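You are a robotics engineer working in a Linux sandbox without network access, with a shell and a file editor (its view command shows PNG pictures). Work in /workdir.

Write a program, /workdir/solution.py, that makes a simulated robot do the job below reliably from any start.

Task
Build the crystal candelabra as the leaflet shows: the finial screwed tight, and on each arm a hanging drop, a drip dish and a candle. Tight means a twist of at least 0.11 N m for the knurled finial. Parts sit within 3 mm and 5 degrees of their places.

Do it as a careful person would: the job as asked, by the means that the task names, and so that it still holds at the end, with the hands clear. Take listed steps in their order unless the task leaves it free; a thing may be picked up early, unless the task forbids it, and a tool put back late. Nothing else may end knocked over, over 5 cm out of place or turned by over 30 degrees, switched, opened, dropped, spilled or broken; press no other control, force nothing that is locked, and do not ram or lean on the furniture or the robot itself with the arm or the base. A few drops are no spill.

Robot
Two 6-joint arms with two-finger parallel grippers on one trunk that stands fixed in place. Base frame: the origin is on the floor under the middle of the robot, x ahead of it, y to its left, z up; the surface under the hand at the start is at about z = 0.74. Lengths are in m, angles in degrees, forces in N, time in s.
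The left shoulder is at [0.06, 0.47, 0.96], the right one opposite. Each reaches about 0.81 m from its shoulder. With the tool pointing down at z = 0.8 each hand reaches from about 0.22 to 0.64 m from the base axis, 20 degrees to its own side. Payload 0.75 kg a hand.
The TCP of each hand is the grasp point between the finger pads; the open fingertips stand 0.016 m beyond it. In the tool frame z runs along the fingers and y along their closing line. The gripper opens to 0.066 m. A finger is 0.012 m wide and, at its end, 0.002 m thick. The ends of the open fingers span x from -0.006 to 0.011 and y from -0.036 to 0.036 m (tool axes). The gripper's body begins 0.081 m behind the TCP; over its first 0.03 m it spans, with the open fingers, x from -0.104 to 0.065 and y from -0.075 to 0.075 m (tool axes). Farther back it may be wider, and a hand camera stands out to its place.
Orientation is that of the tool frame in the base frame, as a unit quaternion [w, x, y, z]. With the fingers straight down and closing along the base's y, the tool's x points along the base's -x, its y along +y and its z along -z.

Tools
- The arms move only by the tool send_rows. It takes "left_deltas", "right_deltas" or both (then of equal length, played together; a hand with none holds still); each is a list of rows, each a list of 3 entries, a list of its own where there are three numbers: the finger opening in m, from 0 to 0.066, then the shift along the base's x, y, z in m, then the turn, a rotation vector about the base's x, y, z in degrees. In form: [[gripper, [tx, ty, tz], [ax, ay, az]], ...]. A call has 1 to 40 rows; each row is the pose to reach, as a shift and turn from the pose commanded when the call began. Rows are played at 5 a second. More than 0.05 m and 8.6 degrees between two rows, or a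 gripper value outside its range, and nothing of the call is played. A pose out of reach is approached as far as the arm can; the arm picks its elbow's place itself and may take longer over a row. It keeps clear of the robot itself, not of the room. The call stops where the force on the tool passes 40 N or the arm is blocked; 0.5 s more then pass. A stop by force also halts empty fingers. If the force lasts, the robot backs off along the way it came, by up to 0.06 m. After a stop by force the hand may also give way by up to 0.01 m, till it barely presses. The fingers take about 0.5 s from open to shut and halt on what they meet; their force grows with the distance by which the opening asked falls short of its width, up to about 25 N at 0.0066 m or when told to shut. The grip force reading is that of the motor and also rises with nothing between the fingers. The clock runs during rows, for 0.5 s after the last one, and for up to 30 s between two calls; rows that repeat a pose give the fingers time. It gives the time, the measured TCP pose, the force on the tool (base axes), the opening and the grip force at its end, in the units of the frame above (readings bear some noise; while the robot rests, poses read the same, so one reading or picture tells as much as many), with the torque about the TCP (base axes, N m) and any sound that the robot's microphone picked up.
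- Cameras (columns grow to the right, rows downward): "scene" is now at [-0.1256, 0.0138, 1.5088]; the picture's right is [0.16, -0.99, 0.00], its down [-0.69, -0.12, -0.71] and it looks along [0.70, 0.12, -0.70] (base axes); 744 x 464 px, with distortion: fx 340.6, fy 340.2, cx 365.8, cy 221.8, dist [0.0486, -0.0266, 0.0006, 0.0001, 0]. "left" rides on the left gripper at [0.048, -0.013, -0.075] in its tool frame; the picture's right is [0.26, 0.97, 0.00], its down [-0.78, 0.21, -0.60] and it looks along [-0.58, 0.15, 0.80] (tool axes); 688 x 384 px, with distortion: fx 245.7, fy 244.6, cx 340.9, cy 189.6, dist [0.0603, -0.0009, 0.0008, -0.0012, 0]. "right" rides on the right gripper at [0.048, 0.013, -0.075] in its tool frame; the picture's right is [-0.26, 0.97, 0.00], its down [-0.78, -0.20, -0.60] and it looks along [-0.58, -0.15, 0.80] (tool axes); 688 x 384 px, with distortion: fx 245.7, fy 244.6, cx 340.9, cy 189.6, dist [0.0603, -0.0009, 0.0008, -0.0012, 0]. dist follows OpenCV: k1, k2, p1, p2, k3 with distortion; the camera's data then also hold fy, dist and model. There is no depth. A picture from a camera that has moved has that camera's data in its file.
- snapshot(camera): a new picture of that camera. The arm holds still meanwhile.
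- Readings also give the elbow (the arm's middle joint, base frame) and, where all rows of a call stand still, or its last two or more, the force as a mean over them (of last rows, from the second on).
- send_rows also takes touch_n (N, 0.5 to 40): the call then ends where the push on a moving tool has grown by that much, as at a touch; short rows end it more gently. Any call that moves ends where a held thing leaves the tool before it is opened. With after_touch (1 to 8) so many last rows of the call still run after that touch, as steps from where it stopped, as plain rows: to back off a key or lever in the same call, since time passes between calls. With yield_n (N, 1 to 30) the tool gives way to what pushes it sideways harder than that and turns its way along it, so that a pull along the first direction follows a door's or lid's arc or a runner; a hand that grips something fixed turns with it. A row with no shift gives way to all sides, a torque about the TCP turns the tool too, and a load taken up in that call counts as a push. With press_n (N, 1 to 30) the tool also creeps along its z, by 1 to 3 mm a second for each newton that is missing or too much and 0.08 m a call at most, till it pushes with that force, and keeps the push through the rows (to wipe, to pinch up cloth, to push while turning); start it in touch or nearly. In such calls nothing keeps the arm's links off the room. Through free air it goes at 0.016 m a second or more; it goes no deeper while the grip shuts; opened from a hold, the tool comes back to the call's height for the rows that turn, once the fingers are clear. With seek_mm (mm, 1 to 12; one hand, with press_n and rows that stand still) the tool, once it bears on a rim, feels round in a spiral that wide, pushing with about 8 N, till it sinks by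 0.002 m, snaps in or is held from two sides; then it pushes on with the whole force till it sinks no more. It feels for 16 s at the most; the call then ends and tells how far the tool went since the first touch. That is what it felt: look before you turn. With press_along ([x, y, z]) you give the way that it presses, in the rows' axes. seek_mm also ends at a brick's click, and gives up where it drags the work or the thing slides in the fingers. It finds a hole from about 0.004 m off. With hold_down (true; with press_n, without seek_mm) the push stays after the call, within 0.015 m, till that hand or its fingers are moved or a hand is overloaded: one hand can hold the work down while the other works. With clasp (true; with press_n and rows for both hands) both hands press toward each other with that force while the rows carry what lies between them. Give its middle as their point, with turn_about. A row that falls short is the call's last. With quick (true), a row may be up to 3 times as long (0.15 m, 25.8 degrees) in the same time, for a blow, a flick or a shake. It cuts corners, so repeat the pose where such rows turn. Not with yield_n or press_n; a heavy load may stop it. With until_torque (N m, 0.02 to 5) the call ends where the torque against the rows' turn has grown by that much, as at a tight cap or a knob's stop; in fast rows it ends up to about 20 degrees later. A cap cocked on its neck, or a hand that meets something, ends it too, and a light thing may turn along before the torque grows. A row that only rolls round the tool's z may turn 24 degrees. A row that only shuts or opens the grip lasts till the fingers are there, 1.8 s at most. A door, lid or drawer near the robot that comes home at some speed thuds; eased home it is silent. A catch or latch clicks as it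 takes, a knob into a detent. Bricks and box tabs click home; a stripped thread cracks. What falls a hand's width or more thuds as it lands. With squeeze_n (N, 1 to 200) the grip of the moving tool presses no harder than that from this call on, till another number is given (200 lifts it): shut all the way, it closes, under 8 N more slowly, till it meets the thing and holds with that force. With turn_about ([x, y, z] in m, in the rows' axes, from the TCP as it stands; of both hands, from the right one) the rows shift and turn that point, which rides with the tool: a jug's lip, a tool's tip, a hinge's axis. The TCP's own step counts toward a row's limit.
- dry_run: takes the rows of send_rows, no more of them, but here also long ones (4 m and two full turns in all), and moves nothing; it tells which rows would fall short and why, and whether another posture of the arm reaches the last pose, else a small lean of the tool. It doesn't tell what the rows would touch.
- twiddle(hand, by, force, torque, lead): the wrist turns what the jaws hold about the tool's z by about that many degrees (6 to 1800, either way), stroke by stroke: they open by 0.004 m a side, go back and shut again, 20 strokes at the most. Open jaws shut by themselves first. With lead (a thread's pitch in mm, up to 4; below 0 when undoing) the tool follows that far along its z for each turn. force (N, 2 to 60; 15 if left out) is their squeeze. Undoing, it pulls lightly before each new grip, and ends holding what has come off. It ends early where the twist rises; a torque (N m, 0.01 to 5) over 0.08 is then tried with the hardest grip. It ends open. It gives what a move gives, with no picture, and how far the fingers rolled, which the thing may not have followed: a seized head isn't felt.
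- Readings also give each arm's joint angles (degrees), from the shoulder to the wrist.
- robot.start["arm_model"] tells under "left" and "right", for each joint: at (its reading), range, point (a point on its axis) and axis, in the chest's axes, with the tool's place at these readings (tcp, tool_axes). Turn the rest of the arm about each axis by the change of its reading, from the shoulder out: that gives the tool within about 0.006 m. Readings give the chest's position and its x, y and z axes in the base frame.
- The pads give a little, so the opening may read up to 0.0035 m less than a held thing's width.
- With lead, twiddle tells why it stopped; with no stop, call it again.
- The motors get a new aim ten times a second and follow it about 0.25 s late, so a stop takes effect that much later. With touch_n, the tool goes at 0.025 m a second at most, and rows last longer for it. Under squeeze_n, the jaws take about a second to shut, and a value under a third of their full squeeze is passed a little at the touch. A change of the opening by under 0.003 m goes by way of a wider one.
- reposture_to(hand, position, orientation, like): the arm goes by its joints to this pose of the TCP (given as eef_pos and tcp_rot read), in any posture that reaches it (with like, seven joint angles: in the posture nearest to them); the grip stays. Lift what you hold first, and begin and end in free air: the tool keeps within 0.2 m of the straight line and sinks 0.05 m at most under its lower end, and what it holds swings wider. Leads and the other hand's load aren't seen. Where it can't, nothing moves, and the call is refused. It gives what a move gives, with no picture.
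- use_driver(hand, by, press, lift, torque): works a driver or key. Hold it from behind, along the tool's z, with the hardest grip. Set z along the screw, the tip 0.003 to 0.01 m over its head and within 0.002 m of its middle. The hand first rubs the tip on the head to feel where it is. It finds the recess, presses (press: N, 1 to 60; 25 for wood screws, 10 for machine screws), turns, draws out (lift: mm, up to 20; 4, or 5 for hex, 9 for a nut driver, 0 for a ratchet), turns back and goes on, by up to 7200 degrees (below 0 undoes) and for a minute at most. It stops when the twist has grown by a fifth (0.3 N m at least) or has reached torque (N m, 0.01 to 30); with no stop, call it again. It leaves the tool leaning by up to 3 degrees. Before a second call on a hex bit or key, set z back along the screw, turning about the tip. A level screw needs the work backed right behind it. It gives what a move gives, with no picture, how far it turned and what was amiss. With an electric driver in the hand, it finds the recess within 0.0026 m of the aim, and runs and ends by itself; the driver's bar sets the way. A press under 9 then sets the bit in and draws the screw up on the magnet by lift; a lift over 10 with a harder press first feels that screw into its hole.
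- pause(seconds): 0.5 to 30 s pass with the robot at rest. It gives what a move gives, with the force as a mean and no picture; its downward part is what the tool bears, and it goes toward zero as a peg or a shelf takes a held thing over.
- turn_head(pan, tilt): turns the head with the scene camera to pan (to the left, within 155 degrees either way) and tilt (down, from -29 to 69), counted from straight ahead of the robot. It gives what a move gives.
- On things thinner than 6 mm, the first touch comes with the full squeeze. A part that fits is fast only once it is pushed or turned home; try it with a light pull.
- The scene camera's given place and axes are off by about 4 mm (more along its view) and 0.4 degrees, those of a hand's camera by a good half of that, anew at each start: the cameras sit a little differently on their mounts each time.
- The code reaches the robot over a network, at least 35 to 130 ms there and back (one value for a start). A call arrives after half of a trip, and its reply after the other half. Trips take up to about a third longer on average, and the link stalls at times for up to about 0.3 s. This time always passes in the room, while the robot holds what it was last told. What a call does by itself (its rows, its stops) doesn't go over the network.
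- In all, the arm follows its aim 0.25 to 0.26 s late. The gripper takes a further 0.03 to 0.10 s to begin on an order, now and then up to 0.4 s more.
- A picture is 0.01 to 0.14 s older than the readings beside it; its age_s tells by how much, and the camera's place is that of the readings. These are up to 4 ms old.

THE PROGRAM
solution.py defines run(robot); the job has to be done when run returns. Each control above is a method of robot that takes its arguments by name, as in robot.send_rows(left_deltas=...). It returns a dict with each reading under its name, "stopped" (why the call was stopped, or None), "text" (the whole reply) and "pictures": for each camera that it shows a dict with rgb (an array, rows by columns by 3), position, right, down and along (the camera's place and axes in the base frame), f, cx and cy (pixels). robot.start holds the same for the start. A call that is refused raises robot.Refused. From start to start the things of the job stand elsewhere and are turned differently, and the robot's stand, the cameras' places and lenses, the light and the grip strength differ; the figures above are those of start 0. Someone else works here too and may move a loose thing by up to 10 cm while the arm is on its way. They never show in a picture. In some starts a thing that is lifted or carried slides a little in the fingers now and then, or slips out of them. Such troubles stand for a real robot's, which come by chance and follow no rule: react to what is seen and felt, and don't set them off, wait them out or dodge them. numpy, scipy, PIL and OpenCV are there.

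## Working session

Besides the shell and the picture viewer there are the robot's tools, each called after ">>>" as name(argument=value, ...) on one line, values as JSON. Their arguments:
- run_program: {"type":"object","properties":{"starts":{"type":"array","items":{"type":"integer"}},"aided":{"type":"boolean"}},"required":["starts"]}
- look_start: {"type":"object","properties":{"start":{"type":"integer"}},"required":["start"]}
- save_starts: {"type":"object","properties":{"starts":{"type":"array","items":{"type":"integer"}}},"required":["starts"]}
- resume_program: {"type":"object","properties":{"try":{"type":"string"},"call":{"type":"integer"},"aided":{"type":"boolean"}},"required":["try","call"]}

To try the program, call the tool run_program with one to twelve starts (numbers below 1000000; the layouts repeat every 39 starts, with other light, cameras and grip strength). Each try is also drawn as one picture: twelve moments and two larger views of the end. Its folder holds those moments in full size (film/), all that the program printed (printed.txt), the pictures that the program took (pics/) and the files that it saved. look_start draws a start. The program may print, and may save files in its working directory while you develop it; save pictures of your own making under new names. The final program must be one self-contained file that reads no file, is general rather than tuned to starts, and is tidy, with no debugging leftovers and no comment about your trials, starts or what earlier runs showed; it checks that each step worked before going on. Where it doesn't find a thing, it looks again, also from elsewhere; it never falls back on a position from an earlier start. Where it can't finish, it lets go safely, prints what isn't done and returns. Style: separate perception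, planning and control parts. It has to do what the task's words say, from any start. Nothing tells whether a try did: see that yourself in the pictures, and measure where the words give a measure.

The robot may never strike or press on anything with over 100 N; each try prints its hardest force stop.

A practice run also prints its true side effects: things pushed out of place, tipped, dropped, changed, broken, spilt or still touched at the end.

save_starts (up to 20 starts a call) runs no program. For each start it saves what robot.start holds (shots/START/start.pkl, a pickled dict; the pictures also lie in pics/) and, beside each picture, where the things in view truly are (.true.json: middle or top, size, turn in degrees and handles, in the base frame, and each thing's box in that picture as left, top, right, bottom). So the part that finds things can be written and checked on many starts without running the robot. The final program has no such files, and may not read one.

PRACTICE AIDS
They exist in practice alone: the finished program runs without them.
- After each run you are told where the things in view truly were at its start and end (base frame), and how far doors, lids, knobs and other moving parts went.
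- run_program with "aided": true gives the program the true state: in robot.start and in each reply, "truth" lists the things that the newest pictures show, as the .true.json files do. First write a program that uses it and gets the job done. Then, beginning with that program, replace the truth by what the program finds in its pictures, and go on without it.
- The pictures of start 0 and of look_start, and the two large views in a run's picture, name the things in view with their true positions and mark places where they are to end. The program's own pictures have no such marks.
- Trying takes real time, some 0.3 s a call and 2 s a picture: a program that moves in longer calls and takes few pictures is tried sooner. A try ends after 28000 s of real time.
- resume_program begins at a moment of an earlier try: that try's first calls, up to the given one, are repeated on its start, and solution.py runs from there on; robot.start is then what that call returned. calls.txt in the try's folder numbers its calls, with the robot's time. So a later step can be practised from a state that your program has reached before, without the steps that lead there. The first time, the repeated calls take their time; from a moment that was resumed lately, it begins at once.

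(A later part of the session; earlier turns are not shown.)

View /tmp/a.png

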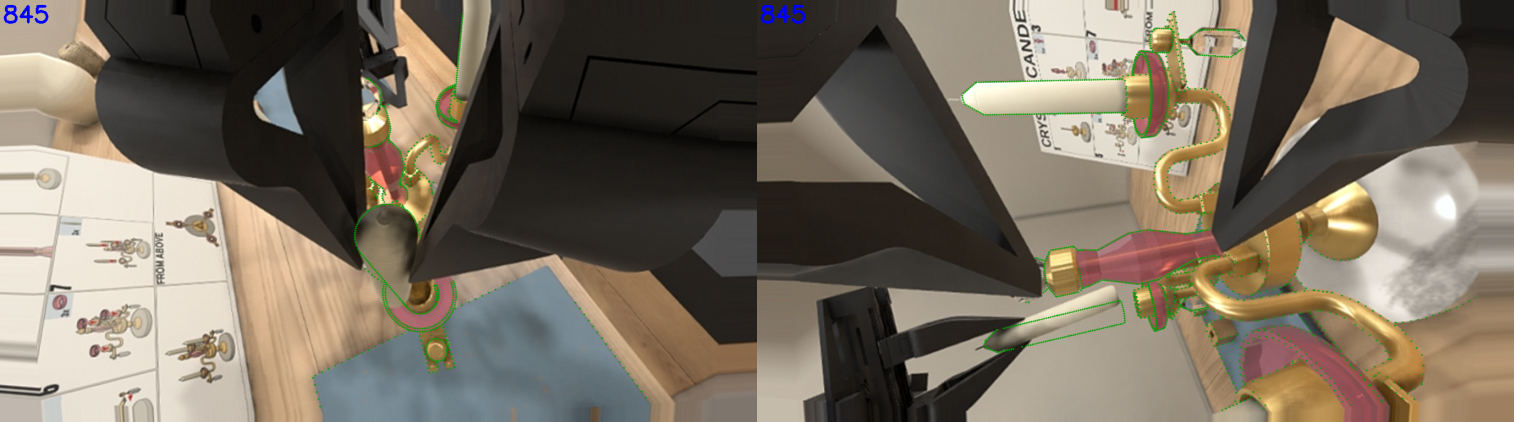

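```bash
cd /workdir; ls; ls src dev backup; wc -l src/*
```

```text
backup
dev
pics
runs
shots
solution.py
src
start0
backup:
src_022
src_023
src_024

dev:
ba.pkl
ba.py
base0.py
build.py
cal.py
cam0.py
colplot.py
colstat.pkl
colstat.py
dead.py
dry.py
e1.py
e2.py
e3.py
e4.py
e5.py
e6.py
e7.py
e8.py
ed.py
ent.py
ev.py
feas.py
feas2.py
fin.py
fing.py
fr.py
gapinfo.py
grab.py
gs.py
hull.py
hull2.py
jarm.py
jd.py
kerr.pkl
kin0.py
lay.py
leaflets.pkl
lg.py
lib.py
mont.py
moves.py
pm.py
rec.py
replay.py
rf.py
sfm.py
t1.py
t2.py
t3.py
t4.py
t5.py
tail.py
top.py
tr.py
truecams.pkl
why.py
wt.py
x1.py
x2.py
x3.py
x4.py
x5.py

src:
00_head.py
10_geometry.py
20_models.py
30_pictures.py
32_world.py
40_finding.py
50_planning.py
60_control.py
70_skills.py
80_job.py
    19 src/00_head.py
   165 src/10_geometry.py
   376 src/20_models.py
   312 src/30_pictures.py
   333 src/32_world.py
   264 src/40_finding.py
   678 src/50_planning.py
   162 src/60_control.py
   520 src/70_skills.py
   194 src/80_job.py
  3023 total
```

```bash
cd /workdir; cat src/70_skills.py
```

```text
# ======================================================================================================================
# Skills: looking, taking, passing on and putting
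# ======================================================================================================================

LOOSE = spread_of([3, 3, 1], [2, 2, 4])  # how far a loose thing may have shifted unnoticed
SLIP = spread_of([2.5, 0.3, 2.5], [0.7, 6, 3])  # a held thing in the fingers
ROCKING, AT_REST = spread_of(0.3, [2.5, 1.2, 1.2]), spread_of([0.4, 0.4, 0.2], [0.9, 0.4, 0.5])  # an arm in its socket
SEATED = {kind: spread_of([0.7, 0.7, 1.5], 1.3) for kind in PARTS} | {ARM: AT_REST, DROP: spread_of([2.5, 0.7, 0.4], 1)}
HEAD_POSES = (7, 45), (0, 55), (22, 42), (-12, 42)
HEADROOM = 0.13  # the height of parts that have not been found yet
RELIEF = 6.5  # N of the stand's weight that a hand takes while it slides it
NECK = 0.0205  # the opening below which the stand's stem is about to slip out of the fingers
TORQUE = 0.17  # N m, for a finial that needs 0.11
HOVER = 0.004  # the gap from which a part starts to feel for its opening
STRIDES = {COLUMN: 0.12, ARM: 0.007, DROP: 0.012, DISH: 0.03, CANDLE: 0.011}  # how far a part goes in between two looks
FEELS = {COLUMN: 2, FINIAL: 2, ARM: 2, DROP: 0.8, DISH: 1.6, CANDLE: 2}  # N, to find the opening
PUSHES = {COLUMN: 3, ARM: 3, DROP: 0.7, DISH: 2, CANDLE: 4.5}  # N, to seat the part


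def parked(side):
    outward = -handedness(side)
    return joints_for(side, pose((0.26, 0.48 * outward, 1.1), about(Z, 10 * outward) @ about(Y, 170)))[0]


def spiral(way, radii):
    """Offsets that circle round a direction at these radii, nine to a turn."""
    return np.asarray(radii)[:, None] * turns_about(2, 40 * np.arange(len(radii)))[:, :, 0] @ aligning(Z, way).T


class Skills:
    """Each skill looks, plans and moves, checks its result, and raises a Setback if that is not as it should be."""

    def __init__(self, robot):
        self.rig = Rig(robot)
        self.world, self.hands, self.room = self.rig.world, self.rig.hands, Room()
        self.planner = Planner(self.world, self.room)
        self.lost_at = []

    def other(self, hand):
        return self.hands[self.planner.other(hand.limb).side]

    # Moving

    def go(self, hand, joints, opening=None):
        """Goes to a posture if there is a free way, and tells so; the empty fingers may change their opening meanwhile."""
        path = self.planner.route(hand.limb, joints, max(hand.limb.opening, opening or 0))
        if path is not None:
            hand.opening = hand.opening if opening is None else opening
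            hand.follow(path)
        return path is not None

    def park(self, *hands):
        for hand in 2 * hands:
            if np.abs(hand.limb.joints - parked(hand.side)).max() > 4:
                self.go(hand, parked(hand.side))

    def go_first(self, moves):
        """Makes the first of the moves, each (hand, tool frame, opening), that has a free way; returns its index."""
        for index, (hand, tool, opening) in enumerate(moves):
            if self.other(hand).load is None:
                self.park(self.other(hand))
            if self.go(hand, hand.limb.joints_for(tool)[0], opening):
                return index
        raise Setback("no arm finds a free way there")

    def go_and_see(self, hand, viewpoints):
        return any(self.go(hand, joints, WIDE_OPEN) for joints in viewpoints[:16:4])

    def approach(self, options):
        """Goes to the standoff of the first of the options, each (choice, body), that has a free way, and returns it."""
        options = options[:8]
        try:
            return options[self.go_first([(self.hands[choice.limb.side], choice.standoff, choice.grasp.opening)
                                          for choice, _ in options])]
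        except Setback:
            self.planner.failures += [(body.kind, choice.tool) for choice, body in options[::3]]
            raise

    def back_off(self, hand, shift):
        """A short straight retreat, as far as the arm gets."""
        for share in (1, 0.5):
            with suppress(Setback):
                return hand.slide(shifted(hand.limb.frame, share * shift), 0.014)
        hand.rest()

    # Looking

    def look(self, hand, *loose, witness=None, pushed=None):
        """Pictures from the hand's camera and the witness's; held things, the named ones and a pushed arm may have shifted."""
        slacks = {body: LOOSE for body in loose}
        if pushed is not None and pushed.kind is ARM:
            slacks[pushed] = self.world.play(pushed, pushed.frame, ROCKING)
        slacks.update({body: self.world.play(body, body.parent.frame @ pose(PAD), SLIP) for body in self.world.bodies
                       if isinstance(body.parent, Limb)})
        return self.world.observe([self.rig.picture(each.side) for each in (hand, witness) if each is not None], slacks)

    def glance(self):
        return self.world.observe([self.rig.picture("scene")])[0]

    def overview(self):
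        self.park(*self.hands.values())
        return self.glance()

    def inspect(self, point, distance, count, sights, *loose):
        """Pictures of a point from directions that are not among the earlier sights."""
        pictures = []
        for hand in sorted(self.hands.values(), key=lambda hand: length(shoulder(hand.side) - point)):
            while len(pictures) < count and hand.load is None:
                self.park(self.other(hand))
                if not self.go_and_see(hand, self.planner.lookouts(hand.limb, point, distance, sights)):
                    break
                pictures += self.look(hand, *loose)
                sights.append(unit(point - self.world.cameras[hand.side].frame[:3, 3]))
        return pictures

    def examine(self, body):
        """Close pictures from several sides settle which way round a loose part lies."""
        pictures, sights = [], []
        for count in (3, 2):
            pictures += self.inspect(body.middle, 0.18, count, sights, body)
            merit = Search(self.world, pictures, [body]).reconsider_loose(body) if pictures else 1
            if not merit:
                self.lose(body, "is not where it seemed to be")
            if merit > 0.55:
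                break
        body.sure = True

    def wake(self):
        """Lifts the arms out of the head camera's view, and finds the boards and the stand."""
        for side, hand in self.hands.items():
            self.world.observe_fingers(Picture(side, self.rig.robot.start["pictures"][side], self.world.postures()))
        for side, hand in self.hands.items():
            hand.follow([np.clip(hand.limb.joints - [0, 25, 0, 0, 0, 0], JOINT_LOW, JOINT_HIGH)])
            hand.jump(parked(side))
            self.room.cover(hand.limb.spheres(hand.limb.joints, WIDE_OPEN)[0])
        for pan, tilt in HEAD_POSES:
            self.rig.call("turn_head", pan=pan, tilt=tilt)
            self.world.cameras.pop("scene", None)
            picture = self.rig.picture("scene")
            view = self.world.view(picture)
            boards = find_boards(view)
            if boards:
                break
        else:
            raise Setback("the two boards are not to be seen")
        self.room.leaflet = find_leaflet(view)
        for kind, frame in boards:
            self.world.add(kind, frame, spread_of([8, 8, 0.3], [0.1, 0.1, 2]))
        stand = self.world.add(STAND, find_stand(view), spread_of([8, 8, 0.3], [0.1, 0.1, 5]))
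        stand.local = stand.local @ pose(turn=about(Z, socket_turn([view], stand)[0]))
        self.world.observe([picture])
        self.cover()
        return picture

    def cover(self):
        for body in self.world.bodies:
            self.room.cover(apply(body.frame, body.kind.mesh.vertices * ((2.5, 2.5, 1) if body.kind is STAND else 1)))

    def survey(self):
        """Pictures that cover the boards and the table beside them."""
        pictures = []
        for board, outward in zip(self.world.all(ARM_BOARD) + self.world.all(CANDLE_BOARD), (Y, -Y)):
            middle, sights = board.frame[:3, 3] + 0.03 * Z, []
            for offset in (0.1 * outward - 0.05 * X, 0.1 * outward + 0.07 * X, 0.05 * X - 0.04 * outward, -0.07 * X):
                pictures += self.inspect(middle + offset, 0.31, 1, sights)
        return pictures

    def hunt(self, pictures):
        """Looks for missing parts: where they were lost, then all over, then wherever their colour shows."""
        missing = lambda: any(self.world.missing(kind) for kind in PARTS)
        self.room.floor, visited = TABLE + HEADROOM, []
        try:
            pictures = pictures or [self.overview()]
            for point in self.lost_at:
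                pictures += self.inspect(np.r_[point[:2], TABLE + 0.03], 0.28, 3, [])
            if self.lost_at:
                Search(self.world, pictures).run(0.62)
            if missing():
                pictures += self.survey()
            for enough in (0.62, 0.6, 0.58, 0.56, 0.53, 0.5):
                search = Search(self.world, pictures[:1] + pictures[1:][-14:])
                search.run(enough)
                if not missing():
                    break
                spots = [spot for spot in search.unexplained() if sum(length(spot - old) < 0.05 for old in visited) < 2]
                if spots:
                    visited.append(min(spots, key=lambda spot: sum(length(spot - old) < 0.05 for old in visited)))
                    pictures += self.inspect(np.r_[visited[-1][:2], TABLE + 0.03], 0.24, 3, [])
        finally:
            self.room.floor, self.lost_at = TABLE, []
            self.cover()

    def lose(self, body, why):
        self.forget(body)
        raise Setback(f"the {body.kind.name} {why}")

    def forget(self, body):
        """A part is gone from its place; the stand is kept, as it is never far."""
        if body.kind is not STAND:
            self.lost_at.append(body.middle)
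            self.world.remove(body)

    # Taking

    def close_in(self, hand, body, choice):
        """From the standoff, brings the fingers round the body as it is seen from there, and shuts them."""
        relative = inverse(body.frame) @ choice.tool
        try:
            for back, tolerance in ((0.022, 0.003), (0, 0.0012)):
                if disputed(body, self.look(hand, body)) and isinstance(body.parent, Limb):
                    self.check_load(self.other(hand), hand)
                if body.misses and body.parent is None:
                    self.lose(body, "is no longer where it was")
                tool = body.frame @ relative
                if length((tool - choice.tool)[:3, 3]) > 0.012 or angle_between(tool[:3, 2], choice.tool[:3, 2]) > 14:
                    raise Setback(f"the {body.kind.name} does not lie as expected")
                hand.slide(backed(tool, back, choice.way), 0.012)
                hand.settle(backed(tool, back, choice.way), tolerance)
            hand.grip(0)
            if not -2 < (hand.limb.opening - choice.grasp.width) / body.kind.leeway < 1:
                raise Setback(f"the fingers missed the {body.kind.name}")
        except Setback:
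            if body in self.world.bodies:
                self.planner.failures.append((body.kind, choice.tool))
                body.sure = False
            self.let_go(hand, choice.grasp.opening, choice.way)
            raise
        hand.grasp, hand.width, hand.troubles = choice.grasp, hand.limb.opening, 0

    def let_go(self, hand, opening, way=Z):
        hand.rest()
        hand.grip(opening)
        self.back_off(hand, -0.05 * hand.limb.frame[:3, :3] @ way)

    def seize(self, options):
        """Grips a thing by the first of these ways that is open; returns the hand and the choice."""
        choice, body = self.approach(options)
        hand = self.hands[choice.limb.side]
        self.close_in(hand, body, choice)
        if body.kind is not STAND:
            self.world.grip(hand.limb, body, choice.grasp)
        return hand, choice

    def take(self, bodies, seats):
        """Picks up one of the loose parts, in a way that suits one of the seats."""
        hand, _ = self.seize(self.planner.best_picks(bodies, seats))
        hand.slide(shifted(hand.limb.frame, LIFT * Z))
        self.check_load(hand)

    def check_load(self, hand, witness=None, pushed=None):
        """Makes sure that the hand still holds its part, and sees how it lies in the fingers, where it may have swung."""
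        body = hand.load
        if hand.limb.opening < 0.004:
            self.lose(body, "has left the fingers")
        pictures = self.look(hand, witness=witness, pushed=pushed)
        if body.misses or not body.sure or disputed(body, pictures):
            pad, closing, body.sure = apply(hand.limb.frame, PAD), hand.limb.frame[:3, 1], True
            swings = [turned_about(body.frame, about(closing, angle), pad) for angle in range(-90, 91, 10)]
            Search(self.world, pictures, [body]).reconsider(body, swings, 0.1)

    def pass_on(self, giver, choice, tool):
        """Holds the part out at this tool frame, and lets the other hand take it."""
        taker, body = self.other(giver), giver.load
        relative = inverse(tool @ body.local) @ choice.tool
        self.go_first([(giver, tool, None)])
        self.check_load(giver)
        choice.tool = body.frame @ relative
        self.seize([(choice, body)])
        self.let_go(giver, min(giver.width + SPARE, WIDE_OPEN))
        self.check_load(taker, giver)
        self.park(giver)

    # Putting

    def set_down(self, hand, choices=None):
        """Puts the held part on the first of the resting places that has a free way."""
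        body, choices = hand.load, choices or self.planner.resting_places(hand.limb, hand.load)
        place = choices[self.go_first([(hand, shifted(choice.tool, LIFT * Z), None) for choice in choices])].tool @ body.local
        hand.slide(shifted(place, 0.008 * Z) @ inverse(body.local))
        self.check_load(hand)
        hand.slide(shifted(place, -0.001 * Z) @ inverse(body.local), 0.003)
        self.world.attach(body, None)
        self.world.loosen(body, LOOSE)
        body.sure = False
        self.let_go(hand, min(hand.width + SPARE, WIDE_OPEN))
        self.look(hand, body)
        self.cover()

    def put(self, hand, choices):
        """Brings the held part onto the first of the seats that has a free way, and lets go of it."""
        placings = [Placing(hand.load, choice.seat, choice.tool) for choice in choices]
        index = self.go_first([(hand, placing.tool(short_of(hand.load.kind, WAITING)), None) for placing in placings])
        self.work_in(hand, placings[index], True)

    def mend(self, seat, removable):
        """Grips a part that is not home on its seat, and works it in again."""
        seat.mendings += 1
        hand, _ = self.seize(self.planner.mendings(seat))
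        placing, seat.part = Placing(seat.part, seat, hand.limb.frame), None
        self.work_in(hand, placing, removable)

    def work_in(self, hand, placing, removable):
        """Seats the held part under the eye of the other hand. If that fails, a removable part is taken back out."""
        try:
            if self.go_and_see(self.other(hand), self.planner.side_views(hand.limb, placing)):
                placing.witness = self.other(hand)
            self.watch(hand, placing)
            if not placing.entered and removable:
                self.enter(hand, placing)
            if placing.body.kind is not FINIAL:
                self.insert(hand, placing)
        except Setback:
            placing.seat.penalty += 0.5
            if hand.load is None:
                raise
            if removable:
                self.withdraw(hand, placing)
                raise
        self.leave(hand, placing)

    def leave(self, hand, placing):
        """Lets go of a part on its seat, and looks at it."""
        body, seat, kind = placing.body, placing.seat, placing.body.kind
        short = max(-placing.offset @ way_in(kind) - 0.001, 0)
        self.world.attach(body, seat.base)
        self.world.place(body, seat.rest @ pose(-short * way_in(kind)), SEATED[kind], TIPS[kind] * (kind is DROP))
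        seat.part, body.misses = body, 0
        self.unburden(seat.base)
        self.let_go(hand, min(hand.width + SPARE, WIDE_OPEN))
        seat.done = evident(body, self.look(hand, body, witness=placing.witness), 1) and seat.filled

    def unburden(self, base):
        """An arm that is no longer pushed falls back to its rest."""
        if base.kind is ARM:
            self.world.place(base, min([socket @ DROOP for socket in SOCKETS], key=lambda rest: length(rest - base.local)), AT_REST)

    def watch(self, hand, placing, pushing=False):
        """A look at the held part and its seat."""
        self.check_load(hand, placing.witness, placing.seat.base if pushing else None)
        if placing.seat.base.root.misses > 1:
            raise Setback("the stand is no longer where it was")
        if placing.body.misses > 3:
            raise Setback(f"the {placing.body.kind.name} does not show in the fingers")

    def withdraw(self, hand, placing):
        """Takes the held part back along its way in, and looks anew how it lies in the fingers."""
        kind = placing.body.kind
        if kind is DROP:
            self.back_off(hand, (WAYS_IN[kind][0, 2] - placing.offset[2]) * Z)
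        self.back_off(hand, -placing.way * max(placing.depth + WAITING, 0))
        self.unburden(placing.seat.base)
        placing.body.sure = False
        self.check_load(hand, placing.witness)

    def enter(self, hand, placing):
        """Sets the part's leading end on its opening with a light push, and circles until it has slipped in."""
        kind, drift = placing.body.kind, np.zeros(3)
        for attempt in range(5):
            if placing.depth > -HOVER / 2:
                hand.slide(shifted(hand.limb.frame, -(max(placing.depth, 0.002) + HOVER) * placing.way))
                self.unburden(placing.seat.base)
            hand.slide(placing.tool(short_of(kind, HOVER)))
            self.watch(hand, placing)
            if length(placing.aside) > 0.002:
                hand.slide(placing.tool(short_of(kind, HOVER)))
            past = 0.0025 * (kind is DROP) + 0.0005 * attempt
            descent = [placing.tool(short_of(kind, gap)) for gap in np.linspace(HOVER, -past, 4)[1:]]
            radii = np.r_[0, np.linspace(0.6, 2.8 + 0.4 * attempt, 31), 1.5, 0] * MM
            tools = descent + list(shifted(descent[-1], spiral(placing.way, radii) - drift))
            forces = FEELS[kind] * np.r_[0, 0, 0, np.linspace(0.75, 1.25, 32), 1.5, 1.75] * (1 + attempt / 8)
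            hand.press(tools, placing.tip, np.outer(forces, placing.way))
            self.watch(hand, placing, True)
            if placing.entered:
                return
            drift = np.clip(drift + 0.6 * placing.aside, -0.003, 0.003)
        raise Setback(f"the {kind.name} does not find its opening")

    def insert(self, hand, placing):
        """Works the part in stride by stride, circling a little so that it does not jam, and pushes it onto its seat."""
        kind, stalls = placing.body.kind, 0
        full = length(np.subtract(*WAYS_IN[kind]))
        while True:
            start = min(placing.depth, full - 0.002)
            goal = full if full - start < 1.3 * STRIDES[kind] else start + STRIDES[kind]
            depths = np.linspace(start, goal, 10 + int((goal - start) / 0.006) + 9 * stalls)
            tools = np.array([placing.tool(short_of(kind, -depth)) for depth in depths])
            radii = (1.2 + 0.6 * stalls) * MM * np.minimum(np.arange(len(depths))[::-1] / 2, 1)
            forces = np.linspace(0.75 * FEELS[kind], PUSHES[kind] if goal == full else FEELS[kind], len(depths)) * (1 + stalls / 2)
            hand.press(shifted(tools, spiral(placing.way, radii)), placing.tip, np.outer(forces, placing.way))
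            self.watch(hand, placing, True)
            stalls += placing.depth < start + 0.3 * (goal - start)
            if placing.depth > full - 0.0018 or stalls > 1 and placing.depth > full - 0.005:
                break
            if stalls > 2 or length(placing.aside) > 0.009:
                raise Setback(f"the {kind.name} sticks on its way in")
        if kind is DROP:
            self.hang(hand, placing)

    def hang(self, hand, placing):
        """Lowers a drop onto its fork, against the end of the slot."""
        for attempt in range(3):
            past = 0.001 * (1 + attempt) * way_in(DROP)
            tools = [placing.tool(past + height * Z) for height in np.linspace(max(placing.offset[2], 0.002), 0, 7)]
            with suppress(Setback):
                hand.press(tools, placing.tip, (0.5 + 0.2 * attempt) * (placing.way - np.outer(np.linspace(0, 1, 7) ** 3, Z)))
            self.watch(hand, placing, True)
            if placing.offset[0] < 0.0012 and placing.offset[2] < 0.0025 and placing.body.frame[2, 2] > 0.94:
                return
        if placing.offset[0] > 0.005 or placing.offset[2] > 0.005:
            raise Setback("the drop does not come to hang")

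    def screw(self, seat):
        """Runs the finial down with a light grip, stroke by stroke, and tightens it with a hard one."""
        finial, down = seat.part, False
        choice, _ = self.approach([(choice, finial) for choice in self.planner.screwings(finial)])
        hand = self.hands[choice.limb.side]
        try:
            self.look(hand, finial)
            hand.slide(backed(choice.tool, 0.015))
            self.look(hand, finial)
            if finial.misses > 1:
                raise Setback("the finial is not on the rod")
            hand.slide(choice.tool)
            half = self.planner.roll_range(hand.limb, [finial])
            for _ in range(int(THREAD / PITCH * 1.6 * 180 / half) + 4):
                stopped = self.stroke(hand, finial, half, down)
                if down and stopped:
                    seat.local = shifted(SEATS[FINIAL], -THREAD * Z)
                    self.world.place(finial, shifted(finial.local, (seat.local - finial.local)[:3, 3] / 2), SEATED[FINIAL])
                    return
                down = stopped
            raise Setback("the finial does not get tight")
        finally:
            seat.done = False
            self.let_go(hand, 0.045)

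    def stroke(self, hand, finial, half, hard):
        """Rolls the open hand back, grips the finial and turns it on; returns whether its twist stopped the hand."""
        place = finial.parent.frame @ pose(finial.local[2, 3] * Z)
        joints = hand.limb.joints_for(place @ SCREWING.frame)[0]
        hand.follow([np.r_[joints[:5], -half * handedness(hand.side)]])
        hand.settle(pose(apply(place, SCREWING.frame[:3, 3]), aligning(hand.limb.frame[:3, 2], -place[:3, 2])
                         @ hand.limb.frame[:3, :3]), 0.0012, 0.007 * Z, Z)
        hand.grip(0, squeeze_n=200 if hard else 7)
        gripped, start = hand.limb.opening > SCREWING.width - 0.005, hand.limb.joints[5]
        stopped = hand.roll(min(2 * half, 78), 2, 0, until_torque=TORQUE) if hard else hand.roll(2 * half, 8, 2.5, until_torque=0.07)
        height = finial.local[2, 3] - PITCH * abs(hand.limb.joints[5] - start) / 360
        finial.local = pose(max(height, SEATS[FINIAL][2, 3] - THREAD) * Z)
        hand.rest()
        hand.grip(0.045, squeeze_n=200)
        if not gripped:
            raise Setback("the fingers missed the finial")
        return stopped is not None

    def confirm(self, seat):
        """Looks from several sides whether the part sits where it belongs; one that has come off counts as loose or lost."""
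        body, pictures, sights = seat.part, [], []
        for distance in (0.19, 0.17, 0.15):
            pictures += self.inspect(body.middle, distance, 2, sights, body)
            found = evident(body, pictures, 2) or not pictures
            if found and (seat.filled or len(pictures) > 3):
                break
        if not found:
            rest, search = seat.base.frame @ seat.rest, Search(self.world, pictures, [body])
            found = search.reconsider(body, [rest, *search.lookalikes(body.kind, rest)[:1]]) > 0.48
        if not found or seat.empty:
            seat.part, body.sure = None, True
            self.world.attach(body, None)
            if not found:
                self.lose(body, "has come off")
            raise Setback(f"the {body.kind.name} is not on its seat")
        return seat.filled

    def slide_stand(self, stand, goal, holds):
        """Draws the stand over the table by its stem."""
        hand, choice = self.seize(holds)
        held, pull = hand.limb.frame, 0.5 * DRAG
        stem = apply(inverse(held), apply(stand.frame @ choice.grasp.frame, PAD))
        try:
            for _ in range(16):
                here = apply(hand.limb.frame, stem)
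                rest = (goal[:3, 3] - here) * [1, 1, 0]
                step = unit(rest) * min(length(rest), 0.02)
                if length(rest) < 0.007 or pull > 1.4 * DRAG or hand.limb.opening < NECK:
                    break
                if hand.haul(shifted(held, (here + step - apply(held, stem)) * [1, 1, 0]), pull * unit(rest) + RELIEF * Z):
                    break
                pull += 5 * np.clip(0.8 - (apply(hand.limb.frame, stem) - here) @ step / (step @ step), -0.6, 1)
        finally:
            hand.rest()
            stand.local = pose(np.r_[apply(hand.limb.frame, stem)[:2], stand.local[2, 3]], stand.local[:3, :3])
            self.world.loosen(stand, spread_of([6, 6, 0.01], [0.01, 0.01, 10]))
            stand.misses, self.planner.site = 1, None
            self.let_go(hand, choice.grasp.opening)
            self.find_turn(stand, self.overview())

    def find_turn(self, stand, picture):
        view = self.world.view(picture)
        arms = [body for body in self.world.all(ARM) if body.parent is stand]
        stand.local = stand.local @ pose(turn=about(Z, arms_turn(view, stand, arms) if arms else socket_turn([view], stand)[0]))
        self.world.loosen(stand, spread_of([2, 2, 0.01], [0.01, 0.01, 4]))
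        self.world.observe([picture])
        self.cover()

    def locate(self, stand, picture):
        view = self.world.view(picture, [body for body in self.world.bodies if body.root is stand])
        stand.local, stand.misses = pose(find_stand(view)[:3, 3], stand.local[:3, :3]), 1
        self.world.loosen(stand, spread_of([8, 8, 0.01], [0.01, 0.01, 1]))
        self.find_turn(stand, picture)

    def find_stand_again(self, stand):
        """If the stand is not in its place, finds it roughly so that the arms can get clear, and then well."""
        picture, before = self.glance(), stand.local
        if stand.misses:
            self.locate(stand, picture)
            if stand.misses:
                stand.local = before
            self.locate(stand, self.overview())
```

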